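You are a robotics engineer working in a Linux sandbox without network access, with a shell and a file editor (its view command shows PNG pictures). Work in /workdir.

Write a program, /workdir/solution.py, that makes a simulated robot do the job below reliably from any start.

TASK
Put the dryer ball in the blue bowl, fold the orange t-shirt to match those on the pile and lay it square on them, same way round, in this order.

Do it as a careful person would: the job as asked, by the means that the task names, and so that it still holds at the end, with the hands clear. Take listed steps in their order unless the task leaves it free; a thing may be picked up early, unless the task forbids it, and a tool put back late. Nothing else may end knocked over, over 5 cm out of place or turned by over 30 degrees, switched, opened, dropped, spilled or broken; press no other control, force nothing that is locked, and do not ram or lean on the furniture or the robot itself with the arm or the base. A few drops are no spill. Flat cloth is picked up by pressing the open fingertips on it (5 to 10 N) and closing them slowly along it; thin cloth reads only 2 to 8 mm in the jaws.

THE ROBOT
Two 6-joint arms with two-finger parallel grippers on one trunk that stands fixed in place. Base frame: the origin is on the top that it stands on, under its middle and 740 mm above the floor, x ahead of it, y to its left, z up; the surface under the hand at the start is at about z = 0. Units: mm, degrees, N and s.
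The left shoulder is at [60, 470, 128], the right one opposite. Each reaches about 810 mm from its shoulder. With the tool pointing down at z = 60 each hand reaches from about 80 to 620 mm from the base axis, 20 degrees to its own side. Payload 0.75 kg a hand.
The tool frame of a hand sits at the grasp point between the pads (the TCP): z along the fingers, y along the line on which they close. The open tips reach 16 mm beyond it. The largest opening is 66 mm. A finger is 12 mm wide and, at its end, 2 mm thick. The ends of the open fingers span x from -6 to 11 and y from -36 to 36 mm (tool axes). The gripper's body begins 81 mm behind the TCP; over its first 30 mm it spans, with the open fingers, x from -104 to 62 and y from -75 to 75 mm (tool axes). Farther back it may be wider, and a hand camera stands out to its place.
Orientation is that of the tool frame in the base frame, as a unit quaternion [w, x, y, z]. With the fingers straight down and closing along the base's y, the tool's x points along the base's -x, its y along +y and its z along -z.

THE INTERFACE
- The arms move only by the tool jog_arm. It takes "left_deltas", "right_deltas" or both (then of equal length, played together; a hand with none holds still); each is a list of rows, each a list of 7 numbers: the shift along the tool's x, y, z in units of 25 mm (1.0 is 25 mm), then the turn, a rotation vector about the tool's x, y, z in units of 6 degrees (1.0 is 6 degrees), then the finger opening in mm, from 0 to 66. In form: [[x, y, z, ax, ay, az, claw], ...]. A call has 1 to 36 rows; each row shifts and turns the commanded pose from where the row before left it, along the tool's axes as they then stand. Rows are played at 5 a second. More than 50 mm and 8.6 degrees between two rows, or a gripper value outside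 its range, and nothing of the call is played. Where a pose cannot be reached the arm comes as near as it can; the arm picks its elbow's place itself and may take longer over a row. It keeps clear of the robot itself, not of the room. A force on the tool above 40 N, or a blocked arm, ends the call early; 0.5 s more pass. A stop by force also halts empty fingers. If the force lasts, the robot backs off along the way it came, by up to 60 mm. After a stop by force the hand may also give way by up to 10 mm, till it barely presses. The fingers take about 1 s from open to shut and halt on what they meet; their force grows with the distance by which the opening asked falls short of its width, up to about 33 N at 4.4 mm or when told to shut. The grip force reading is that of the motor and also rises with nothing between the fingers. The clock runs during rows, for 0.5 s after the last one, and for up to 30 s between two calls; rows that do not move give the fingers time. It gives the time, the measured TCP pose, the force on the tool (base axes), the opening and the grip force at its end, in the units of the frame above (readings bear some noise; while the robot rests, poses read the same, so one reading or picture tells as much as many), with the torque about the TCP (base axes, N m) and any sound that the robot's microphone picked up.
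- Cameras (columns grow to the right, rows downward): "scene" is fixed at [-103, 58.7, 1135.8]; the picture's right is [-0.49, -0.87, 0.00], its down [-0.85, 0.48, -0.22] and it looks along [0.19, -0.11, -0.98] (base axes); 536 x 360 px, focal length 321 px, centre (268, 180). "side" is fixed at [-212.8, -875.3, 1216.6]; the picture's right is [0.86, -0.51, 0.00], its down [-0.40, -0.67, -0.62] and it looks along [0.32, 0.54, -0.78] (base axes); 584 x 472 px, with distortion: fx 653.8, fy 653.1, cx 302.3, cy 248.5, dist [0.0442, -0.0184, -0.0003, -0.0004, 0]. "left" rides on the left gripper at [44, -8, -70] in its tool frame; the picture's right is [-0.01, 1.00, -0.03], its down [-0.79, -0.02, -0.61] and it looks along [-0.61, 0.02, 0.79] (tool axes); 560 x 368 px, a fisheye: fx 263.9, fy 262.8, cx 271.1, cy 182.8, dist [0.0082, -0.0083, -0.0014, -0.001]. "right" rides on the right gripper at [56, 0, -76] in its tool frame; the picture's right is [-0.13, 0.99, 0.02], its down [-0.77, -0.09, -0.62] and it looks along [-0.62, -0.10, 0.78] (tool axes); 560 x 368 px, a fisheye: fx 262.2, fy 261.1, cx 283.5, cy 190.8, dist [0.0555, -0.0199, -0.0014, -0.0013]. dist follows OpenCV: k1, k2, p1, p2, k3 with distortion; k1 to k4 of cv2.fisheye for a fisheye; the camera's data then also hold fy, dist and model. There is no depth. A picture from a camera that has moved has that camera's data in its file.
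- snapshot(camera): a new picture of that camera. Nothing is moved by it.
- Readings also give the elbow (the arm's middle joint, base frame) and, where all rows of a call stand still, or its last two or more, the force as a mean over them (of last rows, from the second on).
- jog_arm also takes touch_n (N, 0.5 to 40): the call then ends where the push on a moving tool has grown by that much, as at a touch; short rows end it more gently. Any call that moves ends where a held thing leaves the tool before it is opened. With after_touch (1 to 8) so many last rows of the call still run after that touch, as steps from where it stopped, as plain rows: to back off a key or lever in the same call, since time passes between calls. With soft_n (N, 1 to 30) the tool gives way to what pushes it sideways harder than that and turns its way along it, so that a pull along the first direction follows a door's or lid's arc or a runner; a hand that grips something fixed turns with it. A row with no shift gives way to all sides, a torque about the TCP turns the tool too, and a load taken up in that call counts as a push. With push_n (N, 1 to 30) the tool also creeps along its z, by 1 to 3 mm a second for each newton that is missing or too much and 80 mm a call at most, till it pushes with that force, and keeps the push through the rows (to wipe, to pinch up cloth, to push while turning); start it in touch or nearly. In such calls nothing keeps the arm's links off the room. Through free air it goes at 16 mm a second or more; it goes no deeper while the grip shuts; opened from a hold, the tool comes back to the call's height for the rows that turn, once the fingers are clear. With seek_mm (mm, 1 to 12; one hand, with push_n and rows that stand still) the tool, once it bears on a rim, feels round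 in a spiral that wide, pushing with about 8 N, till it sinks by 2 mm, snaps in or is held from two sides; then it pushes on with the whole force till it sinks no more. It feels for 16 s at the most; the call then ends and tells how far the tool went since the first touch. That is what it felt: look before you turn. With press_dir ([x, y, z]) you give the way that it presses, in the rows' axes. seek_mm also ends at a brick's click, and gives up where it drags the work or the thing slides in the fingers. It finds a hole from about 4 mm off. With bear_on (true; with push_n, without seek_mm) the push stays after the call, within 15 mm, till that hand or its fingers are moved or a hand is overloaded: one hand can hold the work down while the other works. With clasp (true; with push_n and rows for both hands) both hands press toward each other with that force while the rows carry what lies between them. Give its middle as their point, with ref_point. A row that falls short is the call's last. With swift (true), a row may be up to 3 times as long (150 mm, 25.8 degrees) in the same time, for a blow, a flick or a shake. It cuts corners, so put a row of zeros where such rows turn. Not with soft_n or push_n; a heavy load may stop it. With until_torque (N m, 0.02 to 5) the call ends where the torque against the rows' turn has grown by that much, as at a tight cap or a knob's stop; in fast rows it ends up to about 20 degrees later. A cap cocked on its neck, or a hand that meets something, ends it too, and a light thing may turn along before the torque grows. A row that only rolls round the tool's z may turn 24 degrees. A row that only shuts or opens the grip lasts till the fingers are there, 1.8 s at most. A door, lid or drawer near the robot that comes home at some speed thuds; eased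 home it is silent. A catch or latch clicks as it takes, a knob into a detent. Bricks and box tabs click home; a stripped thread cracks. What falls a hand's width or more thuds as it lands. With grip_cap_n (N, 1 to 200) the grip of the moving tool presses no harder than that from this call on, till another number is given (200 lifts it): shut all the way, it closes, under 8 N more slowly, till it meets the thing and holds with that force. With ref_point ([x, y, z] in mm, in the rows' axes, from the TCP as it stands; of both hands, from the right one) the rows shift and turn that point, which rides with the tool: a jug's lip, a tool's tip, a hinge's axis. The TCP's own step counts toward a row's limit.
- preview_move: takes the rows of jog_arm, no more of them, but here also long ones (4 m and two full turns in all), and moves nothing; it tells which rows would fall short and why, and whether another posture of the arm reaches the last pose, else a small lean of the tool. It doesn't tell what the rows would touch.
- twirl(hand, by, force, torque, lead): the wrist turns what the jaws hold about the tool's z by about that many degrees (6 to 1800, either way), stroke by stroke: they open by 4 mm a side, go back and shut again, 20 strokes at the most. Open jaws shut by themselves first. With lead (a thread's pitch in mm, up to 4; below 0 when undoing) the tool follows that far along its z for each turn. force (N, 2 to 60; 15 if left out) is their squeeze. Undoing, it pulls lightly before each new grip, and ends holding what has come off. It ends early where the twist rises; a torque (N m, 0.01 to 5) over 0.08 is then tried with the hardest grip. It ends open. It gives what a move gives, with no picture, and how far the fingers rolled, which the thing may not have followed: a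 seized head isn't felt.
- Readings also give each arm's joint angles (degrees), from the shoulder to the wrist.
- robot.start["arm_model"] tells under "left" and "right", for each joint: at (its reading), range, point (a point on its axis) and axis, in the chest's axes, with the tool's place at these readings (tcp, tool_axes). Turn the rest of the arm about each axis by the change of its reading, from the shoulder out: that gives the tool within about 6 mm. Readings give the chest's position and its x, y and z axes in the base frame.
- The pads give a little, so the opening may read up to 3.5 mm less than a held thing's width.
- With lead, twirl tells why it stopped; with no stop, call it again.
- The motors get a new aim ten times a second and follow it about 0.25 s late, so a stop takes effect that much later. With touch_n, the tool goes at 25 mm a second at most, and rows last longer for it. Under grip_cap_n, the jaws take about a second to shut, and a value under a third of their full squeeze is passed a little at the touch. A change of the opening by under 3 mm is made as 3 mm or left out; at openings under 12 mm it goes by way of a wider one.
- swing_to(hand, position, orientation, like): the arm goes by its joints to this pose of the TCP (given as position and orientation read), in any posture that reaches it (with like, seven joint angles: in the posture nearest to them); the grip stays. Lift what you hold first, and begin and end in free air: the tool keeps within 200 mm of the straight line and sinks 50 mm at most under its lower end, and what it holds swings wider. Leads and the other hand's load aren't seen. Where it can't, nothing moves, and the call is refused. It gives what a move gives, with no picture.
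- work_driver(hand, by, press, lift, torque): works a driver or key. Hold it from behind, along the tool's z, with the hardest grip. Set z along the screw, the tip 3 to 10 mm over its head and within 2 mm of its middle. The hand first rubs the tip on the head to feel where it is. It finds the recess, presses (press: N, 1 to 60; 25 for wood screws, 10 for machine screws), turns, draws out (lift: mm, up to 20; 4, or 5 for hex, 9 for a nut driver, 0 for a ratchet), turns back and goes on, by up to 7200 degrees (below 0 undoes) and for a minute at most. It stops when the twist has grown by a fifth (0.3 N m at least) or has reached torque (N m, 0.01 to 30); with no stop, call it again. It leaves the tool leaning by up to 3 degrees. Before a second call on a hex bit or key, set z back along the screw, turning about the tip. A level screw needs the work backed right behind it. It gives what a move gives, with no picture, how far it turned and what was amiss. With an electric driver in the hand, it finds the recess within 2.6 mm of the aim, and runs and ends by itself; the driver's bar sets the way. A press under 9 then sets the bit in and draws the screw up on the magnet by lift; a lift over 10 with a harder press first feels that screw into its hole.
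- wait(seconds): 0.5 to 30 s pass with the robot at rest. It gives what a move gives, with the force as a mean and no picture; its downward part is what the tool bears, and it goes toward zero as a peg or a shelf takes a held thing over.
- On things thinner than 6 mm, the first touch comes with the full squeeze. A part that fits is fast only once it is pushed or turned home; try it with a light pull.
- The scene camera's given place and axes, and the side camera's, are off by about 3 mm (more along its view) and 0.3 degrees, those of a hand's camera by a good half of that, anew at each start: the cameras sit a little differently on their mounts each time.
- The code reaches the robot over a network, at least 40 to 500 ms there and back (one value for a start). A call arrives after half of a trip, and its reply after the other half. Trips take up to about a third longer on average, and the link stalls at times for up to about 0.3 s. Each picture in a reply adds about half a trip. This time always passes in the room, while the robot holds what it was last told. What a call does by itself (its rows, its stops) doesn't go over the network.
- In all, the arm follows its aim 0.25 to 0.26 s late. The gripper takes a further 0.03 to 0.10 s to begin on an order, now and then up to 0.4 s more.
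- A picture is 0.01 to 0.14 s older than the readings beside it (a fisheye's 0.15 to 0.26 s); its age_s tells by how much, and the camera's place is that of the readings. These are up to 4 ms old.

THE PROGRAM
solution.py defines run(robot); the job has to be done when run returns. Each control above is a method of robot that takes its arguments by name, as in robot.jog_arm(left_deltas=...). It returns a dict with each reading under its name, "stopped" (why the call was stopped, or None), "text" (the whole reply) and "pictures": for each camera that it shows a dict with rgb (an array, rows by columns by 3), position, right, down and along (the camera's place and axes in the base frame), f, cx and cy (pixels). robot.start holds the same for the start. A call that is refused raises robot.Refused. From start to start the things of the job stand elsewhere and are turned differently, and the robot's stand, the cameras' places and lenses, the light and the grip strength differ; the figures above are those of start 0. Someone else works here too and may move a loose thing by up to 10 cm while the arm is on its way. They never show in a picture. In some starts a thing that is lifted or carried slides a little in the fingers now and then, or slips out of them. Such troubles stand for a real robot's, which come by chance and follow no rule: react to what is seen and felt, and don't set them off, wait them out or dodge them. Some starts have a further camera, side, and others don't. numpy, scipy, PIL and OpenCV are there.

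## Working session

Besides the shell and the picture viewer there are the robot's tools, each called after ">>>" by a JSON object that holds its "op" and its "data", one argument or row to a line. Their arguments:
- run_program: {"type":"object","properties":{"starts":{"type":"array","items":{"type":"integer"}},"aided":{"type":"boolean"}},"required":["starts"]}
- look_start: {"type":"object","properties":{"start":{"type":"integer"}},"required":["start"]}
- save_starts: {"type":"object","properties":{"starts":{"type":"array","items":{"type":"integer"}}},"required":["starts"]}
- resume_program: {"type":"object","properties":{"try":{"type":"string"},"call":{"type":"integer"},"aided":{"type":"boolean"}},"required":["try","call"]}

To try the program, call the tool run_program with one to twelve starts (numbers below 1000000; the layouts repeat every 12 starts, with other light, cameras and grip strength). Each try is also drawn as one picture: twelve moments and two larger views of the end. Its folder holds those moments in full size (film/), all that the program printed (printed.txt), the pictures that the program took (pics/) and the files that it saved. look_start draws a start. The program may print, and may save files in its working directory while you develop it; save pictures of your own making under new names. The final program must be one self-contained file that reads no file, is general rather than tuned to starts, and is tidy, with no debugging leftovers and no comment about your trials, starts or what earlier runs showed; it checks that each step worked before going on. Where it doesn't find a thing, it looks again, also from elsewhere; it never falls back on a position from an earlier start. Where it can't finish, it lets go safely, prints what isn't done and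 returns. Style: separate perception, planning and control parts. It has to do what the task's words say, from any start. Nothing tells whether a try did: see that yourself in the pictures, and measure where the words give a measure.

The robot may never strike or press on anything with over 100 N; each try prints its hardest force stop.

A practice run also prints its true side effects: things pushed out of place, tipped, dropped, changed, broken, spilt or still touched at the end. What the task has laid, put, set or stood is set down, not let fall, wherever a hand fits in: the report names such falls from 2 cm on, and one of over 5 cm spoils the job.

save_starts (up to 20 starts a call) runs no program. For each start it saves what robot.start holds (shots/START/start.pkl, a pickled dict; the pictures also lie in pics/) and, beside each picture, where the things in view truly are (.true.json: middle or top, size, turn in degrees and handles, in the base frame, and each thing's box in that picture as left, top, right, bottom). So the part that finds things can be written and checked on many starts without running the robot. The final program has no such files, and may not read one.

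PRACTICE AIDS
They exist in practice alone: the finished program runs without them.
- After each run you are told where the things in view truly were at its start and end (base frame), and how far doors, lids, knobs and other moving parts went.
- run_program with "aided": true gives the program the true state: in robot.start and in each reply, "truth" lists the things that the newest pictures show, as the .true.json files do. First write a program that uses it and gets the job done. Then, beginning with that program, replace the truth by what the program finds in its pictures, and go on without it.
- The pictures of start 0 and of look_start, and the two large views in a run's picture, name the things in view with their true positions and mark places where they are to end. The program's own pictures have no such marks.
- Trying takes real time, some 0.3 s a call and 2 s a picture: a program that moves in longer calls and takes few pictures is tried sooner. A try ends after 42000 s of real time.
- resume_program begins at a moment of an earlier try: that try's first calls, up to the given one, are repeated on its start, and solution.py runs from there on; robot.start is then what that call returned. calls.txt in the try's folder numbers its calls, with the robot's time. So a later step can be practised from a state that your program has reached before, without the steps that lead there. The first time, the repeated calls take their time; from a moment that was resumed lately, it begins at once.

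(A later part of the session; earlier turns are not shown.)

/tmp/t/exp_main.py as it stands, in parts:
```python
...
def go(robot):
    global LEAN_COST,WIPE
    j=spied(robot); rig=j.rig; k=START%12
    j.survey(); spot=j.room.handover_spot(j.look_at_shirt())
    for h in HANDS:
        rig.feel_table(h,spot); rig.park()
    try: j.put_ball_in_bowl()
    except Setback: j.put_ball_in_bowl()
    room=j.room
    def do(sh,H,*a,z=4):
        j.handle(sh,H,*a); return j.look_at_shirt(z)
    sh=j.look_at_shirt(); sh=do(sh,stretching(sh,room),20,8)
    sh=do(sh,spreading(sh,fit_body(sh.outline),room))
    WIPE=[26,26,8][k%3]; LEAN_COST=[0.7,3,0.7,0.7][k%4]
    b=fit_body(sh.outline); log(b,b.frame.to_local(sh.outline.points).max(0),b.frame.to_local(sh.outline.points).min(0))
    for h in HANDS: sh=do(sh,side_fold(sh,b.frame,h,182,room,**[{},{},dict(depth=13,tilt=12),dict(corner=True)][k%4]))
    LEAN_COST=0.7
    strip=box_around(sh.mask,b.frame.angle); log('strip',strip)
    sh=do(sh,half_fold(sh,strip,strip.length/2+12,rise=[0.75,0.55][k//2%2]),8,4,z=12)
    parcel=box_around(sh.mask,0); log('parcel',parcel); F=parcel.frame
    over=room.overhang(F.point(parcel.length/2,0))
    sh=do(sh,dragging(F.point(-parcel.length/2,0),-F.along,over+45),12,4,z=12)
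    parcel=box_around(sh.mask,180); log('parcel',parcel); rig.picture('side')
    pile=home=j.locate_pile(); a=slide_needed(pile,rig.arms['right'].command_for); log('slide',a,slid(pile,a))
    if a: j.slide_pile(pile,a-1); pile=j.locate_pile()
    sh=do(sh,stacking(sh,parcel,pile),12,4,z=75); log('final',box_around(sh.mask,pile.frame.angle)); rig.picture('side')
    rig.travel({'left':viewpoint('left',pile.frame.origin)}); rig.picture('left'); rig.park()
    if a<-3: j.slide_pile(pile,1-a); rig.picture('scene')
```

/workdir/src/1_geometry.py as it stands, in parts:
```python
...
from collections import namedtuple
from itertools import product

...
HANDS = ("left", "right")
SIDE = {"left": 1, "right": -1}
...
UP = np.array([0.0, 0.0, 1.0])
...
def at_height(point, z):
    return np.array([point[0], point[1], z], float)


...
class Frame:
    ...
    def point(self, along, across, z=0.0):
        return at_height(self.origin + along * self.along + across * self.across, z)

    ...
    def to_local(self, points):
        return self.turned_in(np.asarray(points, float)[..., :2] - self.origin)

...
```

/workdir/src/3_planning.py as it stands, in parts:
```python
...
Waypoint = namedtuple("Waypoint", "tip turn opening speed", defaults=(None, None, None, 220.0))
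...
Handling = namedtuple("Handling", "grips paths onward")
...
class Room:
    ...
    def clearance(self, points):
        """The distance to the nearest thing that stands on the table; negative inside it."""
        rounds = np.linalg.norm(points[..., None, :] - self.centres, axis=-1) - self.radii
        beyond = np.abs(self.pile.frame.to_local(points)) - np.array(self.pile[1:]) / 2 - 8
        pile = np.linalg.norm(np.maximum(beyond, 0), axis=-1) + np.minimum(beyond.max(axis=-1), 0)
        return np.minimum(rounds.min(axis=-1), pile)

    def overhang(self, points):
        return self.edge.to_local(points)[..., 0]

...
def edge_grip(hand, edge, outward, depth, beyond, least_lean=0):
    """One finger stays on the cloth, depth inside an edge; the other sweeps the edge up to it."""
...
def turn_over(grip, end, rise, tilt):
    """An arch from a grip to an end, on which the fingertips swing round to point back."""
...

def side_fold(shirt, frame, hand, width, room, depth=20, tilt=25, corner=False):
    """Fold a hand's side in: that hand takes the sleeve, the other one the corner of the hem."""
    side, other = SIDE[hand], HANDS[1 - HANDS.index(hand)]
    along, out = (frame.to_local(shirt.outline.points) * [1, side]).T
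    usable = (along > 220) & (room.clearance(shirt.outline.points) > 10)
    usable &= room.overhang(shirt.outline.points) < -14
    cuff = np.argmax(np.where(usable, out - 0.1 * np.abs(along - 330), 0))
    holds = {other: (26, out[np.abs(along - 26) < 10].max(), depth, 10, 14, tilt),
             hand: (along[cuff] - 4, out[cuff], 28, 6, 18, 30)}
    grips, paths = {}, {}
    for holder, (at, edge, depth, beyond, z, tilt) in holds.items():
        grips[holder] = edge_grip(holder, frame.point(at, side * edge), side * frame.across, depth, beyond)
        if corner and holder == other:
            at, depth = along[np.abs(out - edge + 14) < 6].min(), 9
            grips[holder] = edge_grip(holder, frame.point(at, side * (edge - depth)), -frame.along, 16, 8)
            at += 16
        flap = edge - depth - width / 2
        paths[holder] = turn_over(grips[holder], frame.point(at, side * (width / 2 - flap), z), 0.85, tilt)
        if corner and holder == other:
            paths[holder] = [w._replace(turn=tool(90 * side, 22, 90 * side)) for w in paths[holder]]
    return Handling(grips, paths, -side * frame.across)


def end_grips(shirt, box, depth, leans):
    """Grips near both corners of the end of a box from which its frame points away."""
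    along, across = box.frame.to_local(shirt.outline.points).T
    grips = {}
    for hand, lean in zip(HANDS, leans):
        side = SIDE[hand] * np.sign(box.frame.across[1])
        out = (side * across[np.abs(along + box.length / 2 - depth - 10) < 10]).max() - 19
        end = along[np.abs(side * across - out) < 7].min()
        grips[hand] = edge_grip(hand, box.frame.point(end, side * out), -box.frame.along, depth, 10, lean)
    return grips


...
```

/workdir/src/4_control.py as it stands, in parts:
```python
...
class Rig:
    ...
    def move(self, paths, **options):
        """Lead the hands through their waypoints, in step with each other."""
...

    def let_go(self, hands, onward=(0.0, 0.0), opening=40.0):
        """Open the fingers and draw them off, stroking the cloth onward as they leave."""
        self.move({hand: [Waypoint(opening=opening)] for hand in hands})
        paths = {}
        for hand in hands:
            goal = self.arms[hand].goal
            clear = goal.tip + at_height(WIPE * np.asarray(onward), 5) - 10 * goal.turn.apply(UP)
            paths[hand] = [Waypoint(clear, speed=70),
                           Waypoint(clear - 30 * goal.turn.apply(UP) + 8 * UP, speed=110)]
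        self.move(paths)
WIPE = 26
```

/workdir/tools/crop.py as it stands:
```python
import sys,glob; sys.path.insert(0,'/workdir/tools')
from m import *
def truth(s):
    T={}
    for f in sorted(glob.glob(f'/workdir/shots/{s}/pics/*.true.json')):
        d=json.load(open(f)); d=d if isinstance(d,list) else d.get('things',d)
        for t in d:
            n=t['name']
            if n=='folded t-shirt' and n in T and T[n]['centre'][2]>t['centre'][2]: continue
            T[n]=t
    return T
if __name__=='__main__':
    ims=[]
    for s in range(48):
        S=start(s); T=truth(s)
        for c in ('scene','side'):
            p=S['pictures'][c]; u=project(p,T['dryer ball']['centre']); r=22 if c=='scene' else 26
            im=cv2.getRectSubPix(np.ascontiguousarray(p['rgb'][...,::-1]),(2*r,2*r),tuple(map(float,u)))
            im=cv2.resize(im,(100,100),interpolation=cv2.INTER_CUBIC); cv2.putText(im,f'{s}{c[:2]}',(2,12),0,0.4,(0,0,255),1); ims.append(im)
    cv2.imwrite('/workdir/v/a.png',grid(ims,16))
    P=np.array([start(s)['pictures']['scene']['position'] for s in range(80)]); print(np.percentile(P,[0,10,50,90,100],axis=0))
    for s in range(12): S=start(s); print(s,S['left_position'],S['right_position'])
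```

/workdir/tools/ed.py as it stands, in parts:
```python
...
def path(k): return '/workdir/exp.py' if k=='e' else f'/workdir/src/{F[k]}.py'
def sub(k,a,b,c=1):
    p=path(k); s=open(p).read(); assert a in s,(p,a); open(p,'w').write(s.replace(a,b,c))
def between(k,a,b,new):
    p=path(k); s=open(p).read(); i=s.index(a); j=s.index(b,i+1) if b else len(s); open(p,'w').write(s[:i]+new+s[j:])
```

```bash
cd /workdir && cat src/2_perception.py; cat tools/ed.py tools/st.py tools/sd.py; cat mk
```

```text
# ======================================================================================
# Perception
# ======================================================================================

CELL = 2.0
GRID_ORIGIN = np.array([-240.0, -620.0])
GRID = GRID_ORIGIN + CELL * np.moveaxis(np.indices((430, 620)), 0, -1)
CLOTH_LEVEL, BOWL_RIM, PILE_TOP = 4.0, 40.0, 60.0

Outline = namedtuple("Outline", "points normals")
Round = namedtuple("Round", "centre radius")
Box = namedtuple("Box", "frame length width")
Body = namedtuple("Body", "frame width match")


def sampled(image, pixels):
    pixels = pixels.astype(np.float32)
    return cv2.remap(image, pixels[..., 0], pixels[..., 1], cv2.INTER_LINEAR)


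def level_points(xs, ys, z):
    x, y = np.meshgrid(xs, ys, indexing="ij")
    return np.dstack([x, y, np.full(x.shape, z)]).astype(float)


def balanced(picture):
    """The image relative to the table's colour: that of the pale, grey spots between the arms."""
    pixels = picture.project(level_points(range(-150, 440, 10), range(-520, 520, 10), 0))
    colours = sampled(picture.rgb, pixels)[picture.shows(pixels)]
    colours = colours[np.ptp(colours, axis=1) < 0.3 * colours.max(axis=1)]
    if len(colours) < 10:
        return picture.rgb / 190
    light = colours.sum(axis=1)
    return picture.rgb / np.median(colours[light > 0.7 * np.percentile(light, 97)], axis=0)


def from_above(picture, z):
    """The picture redrawn on the grid for things at height z, and the cells that it shows."""
    pixels = picture.project(np.dstack([GRID, np.full(GRID.shape[:2], z)]))
    return sampled(balanced(picture), pixels), picture.shows(pixels)


def pale(colours, least):
    return (colours.min(axis=-1) > least) & (np.ptp(colours, axis=-1) < 0.22 * colours.max(axis=-1))


def deep_blue(colours):
    red, green, blue = np.moveaxis(colours, -1, 0)
    return (blue > 1.35 * red + 0.05) & (blue > 1.2 * green) & (blue > 0.35)


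def teal(colours):
    red, green, blue = np.moveaxis(colours, -1, 0)
    return (green > 1.3 * red + 0.05) & (blue > 1.2 * red) & (blue < 1.3 * green)


def orange(colours):
    """Where the colours are at least half way from the table's to the shirt's."""
    red, green, blue = np.moveaxis(colours, -1, 0)
    warmth = (red - blue) / (red + 0.05)
    core = (warmth > 0.33) & (red > 1.1 * green) & (red > 0.6)
    level = np.median(warmth[core]) if core.sum() > 50 else 0.6
    return (warmth > 0.5 * level) & (red > green) & (red > 0.25)


def largest(mask):
    labels, count = ndimage.label(mask)
    return labels == 1 + np.argmax(np.bincount(labels.ravel())[1:]) if count else mask


def border(mask, smoothing=1.5):
    """The outer border of a mask's largest part as (row, column), with its outward normals."""
    contours, _ = cv2.findContours(mask.astype(np.uint8), cv2.RETR_EXTERNAL, cv2.CHAIN_APPROX_NONE)
    cells = max(contours, key=cv2.contourArea)[:, 0, ::-1].astype(float)
    tangents = ndimage.gaussian_filter1d(cells, 2.5 * smoothing, axis=0, order=1, mode="wrap")
    normals = tangents[:, ::-1] * [1, -1]
    normals /= np.maximum(np.linalg.norm(normals, axis=1, keepdims=True), 1e-9)
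    cells = ndimage.gaussian_filter1d(cells, smoothing, axis=0, mode="wrap")
    return Outline(cells + 0.5 * normals, normals)


def outline_of(mask):
    cells, normals = border(mask)
    return Outline(GRID_ORIGIN + CELL * cells, normals)


def area(mask):
    return mask.sum() * CELL**2


def whole_patch(mask, seen, least_area):
    """The largest patch of a mask with its holes filled, unless it is small or partly unseen."""
    patch = ndimage.binary_fill_holes(largest(ndimage.binary_opening(mask & seen, iterations=2)))
    cut_off = (ndimage.binary_dilation(patch, iterations=2) & ~seen).any()
    return None if cut_off or area(patch) < least_area else patch


def box_around(mask, toward):
    """The rectangle that a mask's straight edges follow, its length roughly toward a bearing."""
    points, normals = outline_of(mask)
    facing = np.degrees(np.arctan2(normals[:, 1], normals[:, 0]))
    angle = cv2.minAreaRect(points.astype(np.float32))[2]
    for _ in range(3):
        misses = wrapped(facing - angle, 90)
        angle += np.average(misses, weights=np.exp(-(misses / 14) ** 2))
    frame = Frame((0, 0), toward + wrapped(angle - toward, 90))
    low, high = np.percentile(frame.to_local(points), [2, 98], axis=0)
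    return Box(Frame(frame.to_world((low + high) / 2), frame.angle), *(high - low))


def ball_rims(picture, image, centres, radius, step):
    """The image's values, every step degrees, round the outlines of balls at these centres."""
    sight = centres - picture.position
    first = np.cross(sight, [0.0, 1.0, 0.0])
    first, second = (v / np.linalg.norm(v, axis=1, keepdims=True)
                     for v in (first, np.cross(sight, first)))
    cos, sin = heading(np.arange(0, 360, step))[..., None]
    spokes = cos * first[:, None] + sin * second[:, None]
    return sampled(image, picture.project(centres[:, None] + radius * spokes))


def roundness(picture, colours, centres, radius, band, step):
    """The share of each ball's outline that shows as an edge between pale colours."""
    inner, rim, outer, beyond = (ball_rims(picture, colours, centres, radius + offset, step)
                                 for offset in (-band, 0, band, 13))
    across = np.sum((inner - outer) ** 2, axis=2)
    along = np.sum((np.roll(rim, 1, axis=1) - np.roll(rim, -1, axis=1)) ** 2, axis=2)
    along *= (2.5 * band / (radius * np.radians(step))) ** 2
    edges = (across - along) / (across + along + 0.025**2)
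    return np.mean(edges * (pale(inner, 0.45) & pale(outer, 0.35) & pale(beyond, 0.4)), axis=1)


def fit_ball(picture, colours, rough):
    band = max(2.0, 1.3 * np.linalg.norm(rough - picture.position) / picture.focal[0])
    near, fits = np.arange(-8, 8.1, 1.0), []
    for radius in np.arange(23.0, 31.0):
        centres = level_points(rough[0] + near, rough[1] + near, radius).reshape(-1, 3)
        scores = roundness(picture, colours, centres, radius, band, 7.5)
        fits.append((scores.max(), Round(centres[np.argmax(scores), :2], radius)))
    return max(fits, key=lambda fit: fit[0])


def find_ball(picture, expected=None):
    """The ball on the open table. Where it is expected, a fainter outline will do."""
    colours = cv2.GaussianBlur(balanced(picture), (0, 0), 1.0)
    centres = level_points(range(-160, 480, 5), range(-560, 560, 5), 26).reshape(-1, 3)
    centres = centres[(np.abs(centres[:, 1]) < 380) | (centres[:, 0] > 160)]
    centres = centres[np.linalg.norm(centres[:, :2], axis=1) > TRUNK_RADIUS + 20]
    plain = pale(colours, 0.7).astype(np.float32)
    centres = centres[ball_rims(picture, plain, centres, 10, 45).mean(axis=1) > 0.8]
    if not len(centres):
        return None
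    centres, fits = centres[np.argsort(-roundness(picture, colours, centres, 26, 3.5, 15))], []
    while len(centres) and len(fits) < 7:
        fits.append(fit_ball(picture, colours, centres[0]))
        centres = centres[np.linalg.norm(centres - centres[0], axis=1) > 11]
    score, ball = max(fits, key=lambda fit: fit[0])
    log("   ball", round(float(score), 2), ball.centre); find_ball.fits = fits
    likely = expected is not None and np.linalg.norm(ball.centre - expected) < 35
    return ball if score > (0.22 if likely else 0.42) else None


def glimpse(picture, colour, z):
    """The middle of the largest patch of a colour, even if the picture shows only part of it."""
    colours, seen = from_above(picture, z)
    patch = largest(ndimage.binary_opening(colour(colours) & seen, iterations=2))
    return GRID[patch].mean(axis=0) if area(patch) > 1500 else None


def find_bowl(picture):
    colours, seen = from_above(picture, BOWL_RIM)
    patch = whole_patch(deep_blue(colours), seen, 4000)
    if patch is None:
        return None
    centre, radius = cv2.minEnclosingCircle(outline_of(patch).points.astype(np.float32))
    hull = cv2.contourArea(cv2.convexHull(GRID[patch].astype(np.float32)))
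    return Round(np.array(centre), radius) if hull > 0.75 * np.pi * radius**2 else None


def holds_ball(picture, bowl):
    colours, _ = from_above(picture, BOWL_RIM)
    inside = np.linalg.norm(GRID - bowl.centre, axis=-1) < bowl.radius - 6
    return area(ndimage.binary_opening(pale(colours, 0.7) & inside, iterations=3)) > 800


def find_pile(picture):
    """The pile's top shirt, with its frame pointing from the collar to the fold."""
    colours, seen = from_above(picture, PILE_TOP)
    stack = whole_patch(teal(colours), seen, 30000)
    if stack is None:
        return None
    light = colours[..., 1]
    top = whole_patch(stack & (light > 0.75 * np.median(light[stack])), seen, 28000)
    if top is None or area(top & pale(colours, 0.7)) < 500:
        return None
    toward_print = GRID[top & pale(colours, 0.7)].mean(axis=0) - GRID[top].mean(axis=0)
    pile = box_around(top, bearing(toward_print))
    return pile if area(top) > 0.87 * pile.length * pile.width else None


def find_front_edge(picture):
    """A frame on the table's front edge, pointing outward."""
    colours = balanced(picture)
    distances, angles = np.arange(380, 600, 2), np.arange(-10, 10.1, 0.5)
    votes = np.zeros((len(angles), len(distances)))
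    for row, angle in zip(votes, angles):
        points = level_points(distances, range(-500, 500, 8), 0)
        points[..., :2] = Frame((0, 0), angle).to_world(points[..., :2])
        pixels = picture.project(points)
        strip, seen = sampled(colours, pixels), picture.shows(pixels)
        step = np.abs(strip[6:] - strip[:-6]).max(axis=2)
        valid = seen[6:] & seen[:-6] & pale(strip[:-6], 0.7)
        row[3:-3] = (np.tanh(step / 0.1) * valid).sum(axis=1) / (valid.sum(axis=1) + 30)
    votes = ndimage.gaussian_filter(votes, 1.0)
    angle, distance = np.unravel_index(np.argmax(votes), votes.shape)
    edge = Frame(distances[distance] * heading(angles[angle]), angles[angle])
    log("   edge", round(votes.max(), 2))
    return edge if votes.max() > 0.35 else None


class Shirt:
    """The orange shirt from above. Later pictures fill in what the earlier ones do not show."""

    def __init__(self, pictures, z=CLOTH_LEVEL):
        cloth, white, known = np.zeros((3, *GRID.shape[:2]), bool)
        near = (np.abs(GRID[..., 1]) < 590) & (GRID[..., 0] > -150)
        for picture in pictures:
            colours, seen = from_above(picture, z)
            fresh = seen & (colours.max(axis=2) > 0.45) & ~ndimage.binary_erosion(known, iterations=2)
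            cloth |= fresh & orange(colours * near[..., None])
            white |= fresh & pale(colours, 0.85)
            known |= fresh
        cloth = largest(ndimage.binary_opening(cloth))
        self.mask = ndimage.binary_fill_holes(cloth)
        self.area = area(self.mask)
        self.printed = self.mask & white
        self.outline = outline_of(self.mask) if self.mask.any() else None
        unknown = ndimage.binary_opening(~known & ~self.mask, iterations=8)
        self.cut_off = GRID[self.mask & ndimage.binary_dilation(unknown, iterations=3)]


def shirt_edge_rays(picture):
    """Rays of a hand camera to where the shirt borders on the bare table."""
    colours = cv2.GaussianBlur(balanced(picture), (0, 0), 1.0)
    cloth = ndimage.binary_opening(orange(colours), iterations=2)
    table = pale(colours, 0.55) & ~cloth
    edge = cloth & ~ndimage.binary_erosion(cloth, border_value=1)
    edge &= ndimage.binary_dilation(ndimage.binary_erosion(table, iterations=2), iterations=5)
    pixels = np.argwhere(edge)[::3, ::-1]
    return picture.rays(pixels) if len(pixels) else np.zeros((0, 3))


def fit_body(outline, widths=(265, 345), length=200):
    """The hem and the two sides next to it: a frame at the hem's middle, toward the neck."""
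    steps = np.linalg.norm(outline.points - np.roll(outline.points, 1, axis=0), axis=1)
    best = None
    for angle in np.arange(0.0, 360.0, 1.0):
        frame = Frame((0, 0), angle)
        along, across = frame.to_local(outline.points).T
        facing = frame.turned_in(outline.normals)
        hem = (facing[:, 0] < -0.85) & (along < along.min() + 40)
        if hem.sum() < 20:
            continue
        start = np.median(along[hem])
        beside = along < start + length
        sides = [beside & (sign * facing[:, 1] > 0.85) for sign in (1, -1)]
        if min(side.sum() for side in sides) < 15:
            continue
        left, right = (np.median(across[side]) for side in sides)
        if not widths[0] < left - right < widths[1]:
            continue
        stray = beside & ((across > left + 20) | (across < right - 20))
        misses = np.select([hem, *sides], [along - start, across - left, across - right], 1e3)
        matched = steps @ np.where(stray, -1.0, 1 / (1 + (misses / 10) ** 2))
        match = matched / (left - right + 2 * length)
        if best is None or match > best.match:
            best = Body(Frame(frame.point(start, (left + right) / 2), angle), left - right, match)
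    return best


def find_sleeves(outline):
    """Frames at the two cuffs of a heap, pointing out of the sleeves.

    A dropped shirt fans out between two straight flanks, and each of them ends in a sleeve.
    """
    def flank_length(angle):
        out = outline.points @ heading(angle)
        return np.sum((out > out.max() - 12) & (outline.normals @ heading(angle) > 0.9))

    lengths = {angle: flank_length(angle) for angle in range(0, 360, 4)}
    flanks = max(((angle, (angle + spread) % 360) for angle in lengths for spread in range(96, 144, 4)),
                 key=lambda pair: lengths[pair[0]] * lengths[pair[1]])
    cuffs = []
    for angle, sign in zip(flanks, (1, -1)):
        frame = Frame((0, 0), angle - 90 * sign)
        along, out = (frame.to_local(outline.points) * [1, sign]).T
        end = along[out > out.max() - 32].max()
        cuffs.append(Frame(frame.point(end, sign * (out.max() - 23)), frame.angle))
    return cuffs


def farthest(outline, direction, among=None):
    """The outline's farthest point in a direction."""
    points = outline.points if among is None else outline.points[among]
    return points[np.argmax(points @ direction)]


class Calibration:
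    """Running estimate of how an arm's true place differs from its readings."""

    def __init__(self, hand):
        self.hand = hand
        self.offsets = np.zeros(9)
        spread = np.r_[np.radians([0.6, 0.5, 0.7, 2.0, 2.0, 2.0]), 7.0, 7.0, 7.0]
        self.information = np.diag(spread**-2.0)

    def error(self, tip, turn):
        """The turn about the origin and the shift that lead from a reading to the true pose."""
        return (Posture(self.hand, tip, turn).twists() @ self.offsets).reshape(2, 3)

    def corrected(self, tip, turn, sign=1):
        """The true pose for a pose as read; with sign -1, the reading for a true pose."""
        spin, shift = sign * self.error(tip, turn)
        return tip + shift + np.cross(spin, tip), Rotation.from_rotvec(spin) * turn

    def observe_height(self, tip, turn, z, spread=1.5):
        """Take in that the fingertips, read at this pose, are truly at height z."""
        slope = np.r_[np.cross(tip, UP), UP] @ Posture(self.hand, tip, turn).twists()
        self.information += np.outer(slope, slope) / spread**2
        miss = z - tip[2] - slope @ self.offsets
        self.offsets += np.linalg.solve(self.information, slope * miss / spread**2)

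    def observe_outline(self, tip, turn, eye, rays, outline, z=CLOTH_LEVEL, spread=2.5):
        """Take in that rays of the hand camera, as read, truly end on a known outline."""
        twists = Posture(self.hand, tip, turn).twists()
        tree = cKDTree(outline.points)
        rays = rays[rays[:, 2] < -0.45]
        if len(rays) < 20:
            return
        offsets = self.offsets
        for tolerance in (25, 18, 12, 8, 6, 5, 5):
            spin, shift = np.split(twists @ offsets, 2)
            origin, turned = eye + shift + np.cross(spin, eye), Rotation.from_rotvec(spin).apply(rays)
            ranges = (z - origin[2]) / turned[:, 2]
            points = origin + turned * ranges[:, None]
            gaps, nearest = tree.query(points[:, :2])
            normals = outline.normals[nearest]
            misses = np.sum((points[:, :2] - outline.points[nearest]) * normals, axis=1)
            slant = -np.sum(normals * turned[:, :2], axis=1) / turned[:, 2]
            pull = np.column_stack([normals, slant])
            slopes = np.hstack([np.cross(points, pull), pull]) @ twists
            # Points within a few cm of each other share their error, so they count as one.
            crowd = cKDTree(points).query_ball_point(points, 25.0, return_length=True)
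            weights = 1 / (crowd * spread**2 * (1 + 4 * slant**2) * (1 + (gaps / tolerance) ** 2) ** 2)
            gained = slopes.T @ (weights[:, None] * slopes)
            offsets = offsets - np.linalg.solve(
                self.information + gained,
                slopes.T @ (weights * misses) + self.information @ (offsets - self.offsets))
        log("   cal", self.hand, round(np.median(gaps), 1), np.degrees(offsets[:6]), offsets[6:])
        if np.median(gaps) < 5:
            self.offsets, self.information = offsets, self.information + gained


import os
F={'g':'1_geometry','q':'2_perception','p':'3_planning','c':'4_control','t':'5_task','x':'x_debug'}
def path(k): return '/workdir/exp.py' if k=='e' else f'/workdir/src/{F[k]}.py'
def sub(k,a,b,c=1):
    p=path(k); s=open(p).read(); assert a in s,(p,a); open(p,'w').write(s.replace(a,b,c))
def between(k,a,b,new):
    p=path(k); s=open(p).read(); i=s.index(a); j=s.index(b,i+1) if b else len(s); open(p,'w').write(s[:i]+new+s[j:])
"""st.py run[:starts] [slice of distinct cloth states] [mm/px] [cols] [y0,y1]: top views of the shirt's successive states"""
from mm import *
import re
def states(d):
    out=[];last=None
    for l in open(d+'/log.txt'):
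        m=re.match(r'\s+truth (\d+) (\[\[.*?\]\])',l)
        if m:
            c=np.array(eval(m[2]))
            if last is None or np.abs(c-last).max()>4: out.append(int(m[1]))
            last=c
    return out
def scenes(d):
    fs=[f for f in sorted(glob.glob(d+'/pics/*scene.png')) if not os.path.basename(f).startswith('000')]
    out=[];last=None
    for f in fs:
        im=cv2.imread(f).astype(int); m=(im[...,2]-im[...,0]>70)&(im[...,2]>im[...,1]+15)
        if last is None or (m^last).sum()>0.05*m.sum(): out.append(f)
        last=m
    return out
if __name__=='__main__':
    sl=sys.argv[2] if len(sys.argv)>2 else '1:'; k=float(sys.argv[3]) if len(sys.argv)>3 else 2.8
    y0,y1=eval(sys.argv[5]) if len(sys.argv)>5 else (-310,480)
    rows=[]
    for d in dirs(sys.argv[1]):
        fs=eval(f'scenes(d)[{sl}]'); r=[top(load(f),0,-40,520,y0,y1,k,False) for f in fs]
        for t,f in zip(r,fs): cv2.putText(t,d.split('start')[-1]+':'+os.path.basename(f)[:3],(2,12),0,0.45,(0,0,255),1)
        if r: rows.append(r)
    n=max(map(len,rows)); c=int(sys.argv[4]) if len(sys.argv)>4 else n
    cv2.imwrite('/workdir/v/a.png',grid(sum([r+[r[0]*0]*(n-len(r)) for r in rows],[]),c))
"""sd.py run[:starts] indices [size] [cols]: side-camera pictures cropped round the shirt"""
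from mm import *
from scipy import ndimage
def crop(f,W,half=75):
    im=cv2.imread(f); i=im.astype(int); m=(i[...,2]-i[...,0]>60)&(i[...,2]>i[...,1]+25); m[:,:120]=0; m=ndimage.binary_opening(m,iterations=2)
    p=load(f); g=np.zeros(m.shape,np.uint8); q=np.array([(x,y,z) for x in(0,480) for y in(-300,480) for z in(0,300)],float)
    cv2.fillConvexPoly(g,cv2.convexHull(np.int32(project(p,q))),1); m&=g>0
    l,n=ndimage.label(m); c=np.argwhere(l==1+np.argmax(np.bincount(l.ravel())[1:])).mean(0) if n else np.array(m.shape)/2
    return cv2.resize(cv2.getRectSubPix(im,(2*half,2*half),(c[1],c[0])),(W,W),interpolation=cv2.INTER_CUBIC)
if __name__=='__main__':
    W=int(sys.argv[3]) if len(sys.argv)>3 else 270; ims=[]
    for d in dirs(sys.argv[1]):
        fs=sorted(glob.glob(d+'/pics/*side.png'))
        for i in sys.argv[2].split(','):
            if not -len(fs)<=int(i)<len(fs): ims.append(np.zeros((W,W,3),np.uint8)); continue
            f=fs[int(i)]; t=crop(f,W,int(sys.argv[5]) if len(sys.argv)>5 else 75); cv2.putText(t,d.split('start')[-1]+':'+os.path.basename(f)[:3],(2,12),0,0.45,(0,0,255),1); ims.append(t)
    cv2.imwrite('/workdir/v/a.png',grid(ims,int(sys.argv[4]) if len(sys.argv)>4 else 6))
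#!/bin/sh
cd /workdir; cat src/[1-5]_*.py src/x_debug.py exp.py > solution.py; date
```

```bash
cd /workdir && grep -E "^[0-9]+ t " runs/013*/log.txt | cut -c1-330; cat /tmp/t/pl.py | head -40
```

```text
0 t every row is in reach
1 t every row is in reach
2 t every row is in reach
3 t every row is in reach
4 t left hand would fall short: row 18 (row 18: the arm would meet the robot's body; short by 6.0 mm and 0.0 degrees; another posture of the arm reaches the last pose)
5 t every row is in reach
6 t every row is in reach
7 t every row is in reach
8 t right hand would fall short: row 19, 20, 21 (row 19: the arm would meet the robot's body; short by 16.0 mm and 1.0 degrees; another posture of the arm reaches the last pose)
9 t right hand would fall short: row 18, 19, 20 (row 18: the arm would meet the robot's body; short by 11.0 mm and 0.0 degrees; another posture of the arm reaches the last pose)
10 t left hand would fall short: row 18 (row 18: the arm would meet the robot's body; short by 5.0 mm and 0.0 degrees; another posture of the arm reaches the last pose)
11 t every row is in reach
import sys; sys.path[:0]=['/workdir','/workdir/tools']
from crop import *
from fake import Fake
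import solution as S, time, pickle
S.log=lambda *a:0
EDGE=[(480,-2.5),(452,-6),(468,2),(462,5),(470,-2.5),(468,0),(472,-3.5),(490,-1),(456,-2.5),(458,1),(460,.5),(462,1)]
class Sh:
    def __init__(s,F,poly):
        m=np.zeros(S.GRID.shape[:2],np.uint8); cv2.fillPoly(m,[np.int32((F.to_world(poly)-S.GRID_ORIGIN)/2)[:,::-1]],1); s.mask=m>0; s.outline=S.outline_of(s.mask)
FULL=np.r_[S.SHIRT_SHAPE,S.SHIRT_SHAPE[::-1]*[1,-1]]; rect=lambda a,b,w:np.array([(a,w),(b,w),(b,-w),(a,-w)],float)
ALL=[]
for k in range(12):
    T=truth(k)
    room=S.Room(S.Frame((EDGE[k][0],0),EDGE[k][1]),S.Round(np.array(T['enamel bowl']['centre'][:2]),60),S.Box(S.Frame(T['folded t-shirt']['centre'],T['folded t-shirt']['yaw']-90),214,177))
    rig=S.Rig(Fake(k,[])); rig.park(); out=[]
    def go(name,H):
        try:
            g=H.grips
            rig.travel({h:S.Waypoint(S.at_height(x.spot,3),x.turn,x.opening) for h,x in g.items()}); L=lambda:[int(np.degrees(np.arccos(min(1,-rig.arms[h].command[1].as_matrix()[2,2])))) for h in S.HANDS]; a=L()
            if name=='f': a+=[int(S.yaw_of(x.turn)) for x in g.values()]
            rig.move(H.paths)
            out.append(f'{name}{a}{L()}'.replace(' ','')); rig.let_go(g,H.onward); rig.park()
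        except S.Setback as e: out.append(f'{name} FAIL {e}')
    pl=room.folding_place()
    sh=Sh(S.Frame((400,0),180),rect(0,290,157)); go('s2',S.spreading(sh,S.fit_body(sh.outline),room))
    sh=Sh(pl,FULL)
    for h in S.HANDS: go('f',S.side_fold(sh,pl,h,182,room))
    sh=Sh(pl,rect(0,415,92)); go('h',S.half_fold(sh,S.box_around(sh.mask,0),215))
    go('d',S.dragging(pl.point(200,0),-pl.along,70))
    d=S.slide_needed(room.pile,rig.arms['right'].command_for); pile=S.slid(room.pile,d)
    for p,a in ((room.pile,d-1),(pile,1-d)): w=S.sliding(p,a); rig.travel({'left':w[0]}); rig.move({'left':w}); out.append([S.Posture('left',x.tip,x.turn).feasible() for x in w].count(False)); rig.park()
    sh=Sh(pl,rect(130,345,92)); go('t',S.stacking(sh,S.box_around(sh.mask,180),pile))
    print(k,pl,d,*out)
```

```bash
cd /workdir && cp /tmp/t/exp_main.py exp.py && cat > /tmp/t/e1.py <<'E'
import sys; sys.path.insert(0,'/workdir/tools')
from ed import *
between('p','def side_fold','def end_grips','''def side_fold(shirt, frame, hand, width, room, depth=20, tilt=25):
    """Fold a hand's side in: that hand takes the sleeve, the other one the corner of the hem."""
    side, other = SIDE[hand], HANDS[1 - HANDS.index(hand)]
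    along, out = (frame.to_local(shirt.outline.points) * [1, side]).T
    usable = (along > 220) & (room.clearance(shirt.outline.points) > 10)
    usable &= room.overhang(shirt.outline.points) < -14
    cuff = np.argmax(np.where(usable, out - 0.1 * np.abs(along - 330), 0))
    holds = {other: (26, out[np.abs(along - 26) < 10].max(), depth, 10, 14, tilt),
             hand: (along[cuff] - 4, out[cuff], 28, 6, 18, 30)}
    grips, paths = {}, {}
    for holder, (at, edge, depth, beyond, z, tilt) in holds.items():
        grips[holder] = edge_grip(holder, frame.point(at, side * edge), side * frame.across, depth, beyond)
        flap = edge - depth - width / 2
        paths[holder] = turn_over(grips[holder], frame.point(at, side * (width / 2 - flap), z), 0.85, tilt)
    return Handling(grips, paths, -side * frame.across)


''')
between('c','    def let_go','WIPE = 26','''    def let_go(self, hands, onward=(0.0, 0.0), opening=40.0):
        """Open the fingers and draw them off, stroking the cloth onward as far as there is room."""
        self.move({hand: [Waypoint(opening=opening)] for hand in hands})
        with suppress(Setback):
            self.withdraw(hands, 10, at_height(WIPE * np.asarray(onward), 5), 70)
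        self.withdraw(hands, 30, 8 * UP, 110)

    def withdraw(self, hands, distance, shift, speed):
        """Draw the hands back along their fingers while shifting them."""
        goals = {hand: self.arms[hand].goal for hand in hands}
        self.move({hand: [Waypoint(goal.tip + shift - distance * goal.turn.apply(UP), speed=speed)]
                   for hand, goal in goals.items()})
''')
sub('g','from itertools','from contextlib import suppress\nfrom itertools')
sub('e','dict(corner=True)','dict(depth=28,tilt=40)')
E
python3 /tmp/t/e1.py && cp exp.py /tmp/t/exp_main.py && ./mk && python3 /tmp/t/pl.py
```

```text
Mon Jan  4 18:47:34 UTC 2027
0 F([73.  0.],0.0) -15 s2[9,9][9,9] f[0,29,145,0][18,38] f[29,0,-145,0][38,18] h[29,29][44,44] d[0,0][24,0] 0 0 t[13,40][26,63]
1 F([73. -8.],-4.0) -3 s2[9,9][9,9] f[0,24,146,-4][21,34] f[34,0,-144,-4][41,16] h[29,30][45,44] d[0,0][0,24] 0 0 t[13,40][20,54]
2 F([73.  0.],0.0) -10 s2[9,9][9,9] f[0,29,145,0][18,38] f[29,0,-145,0][38,18] h[29,29][44,44] d[0,0][24,0] 0 0 t[13,40][19,54]
3 F([ 73. -40.],1.0) 0 s2[9,9][10,10] f[0,9,11,1][21,26] f[42,0,-134,1][47,18] h[29,30][45,44] d[0,0][0,24] 0 0 t[14,39][18,48]
4 F([73. 20.],0.0) -3 s2[9,9][9,9] f[0,36,140,0][17,42] f[19,0,-150,0][31,19] h[30,29][44,45] d[0,0][24,0] 0 0 t[13,40][16,54]
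5 F([73. -4.],-5.0) -2 s2[9,9][9,9] f[0,25,145,-5][23,35] f[31,0,-145,-5][39,16] h[29,30][46,44] d[0,0][0,24] 0 0 t[14,40][21,54]
6 F([73.  0.],0.0) -14 s2[9,9][9,9] f[0,29,145,0][18,38] f[29,0,-145,0][38,18] h[29,29][44,44] d[0,0][24,0] 0 0 t[13,40][24,54]
7 F([73. 16.],2.0) -16 s2[9,9][9,9] f[0,35,142,2][17,42] f[27,0,-153,2][36,21] h[29,29][44,45] d[0,0][24,0] 0 0 t[14,40][24,54]
8 F([73.  0.],0.0) -14 s2[9,9][9,9] f[0,29,145,0][18,38] f[29,0,-145,0][38,18] h[29,29][44,44] d[0,0][24,0] 0 0 t[13,40][19,71]
9 F([73. -8.],-2.0) 0 s2[9,9][9,9] f[0,25,148,-2][20,35] f[32,0,-142,-2][39,17] h[30,29][45,44] d[0,0][0,24] 0 0 t[14,39][14,54]
10 F([73. -8.],-3.0) 0 s2[9,9][9,9] f[0,32,152,-3][21,39] f[32,0,-143,-3][39,16] h[28,29][45,44] d[0,0][0,24] 0 0 t[14,39][16,62]
11 F([73. -4.],-1.0) -6 s2[9,9][10,10] f[0,31,149,-1][19,39] f[34,0,-146,-1][41,17] h[29,29][44,44] d[0,0][0,25] 0 0 t[14,39][20,54]
```

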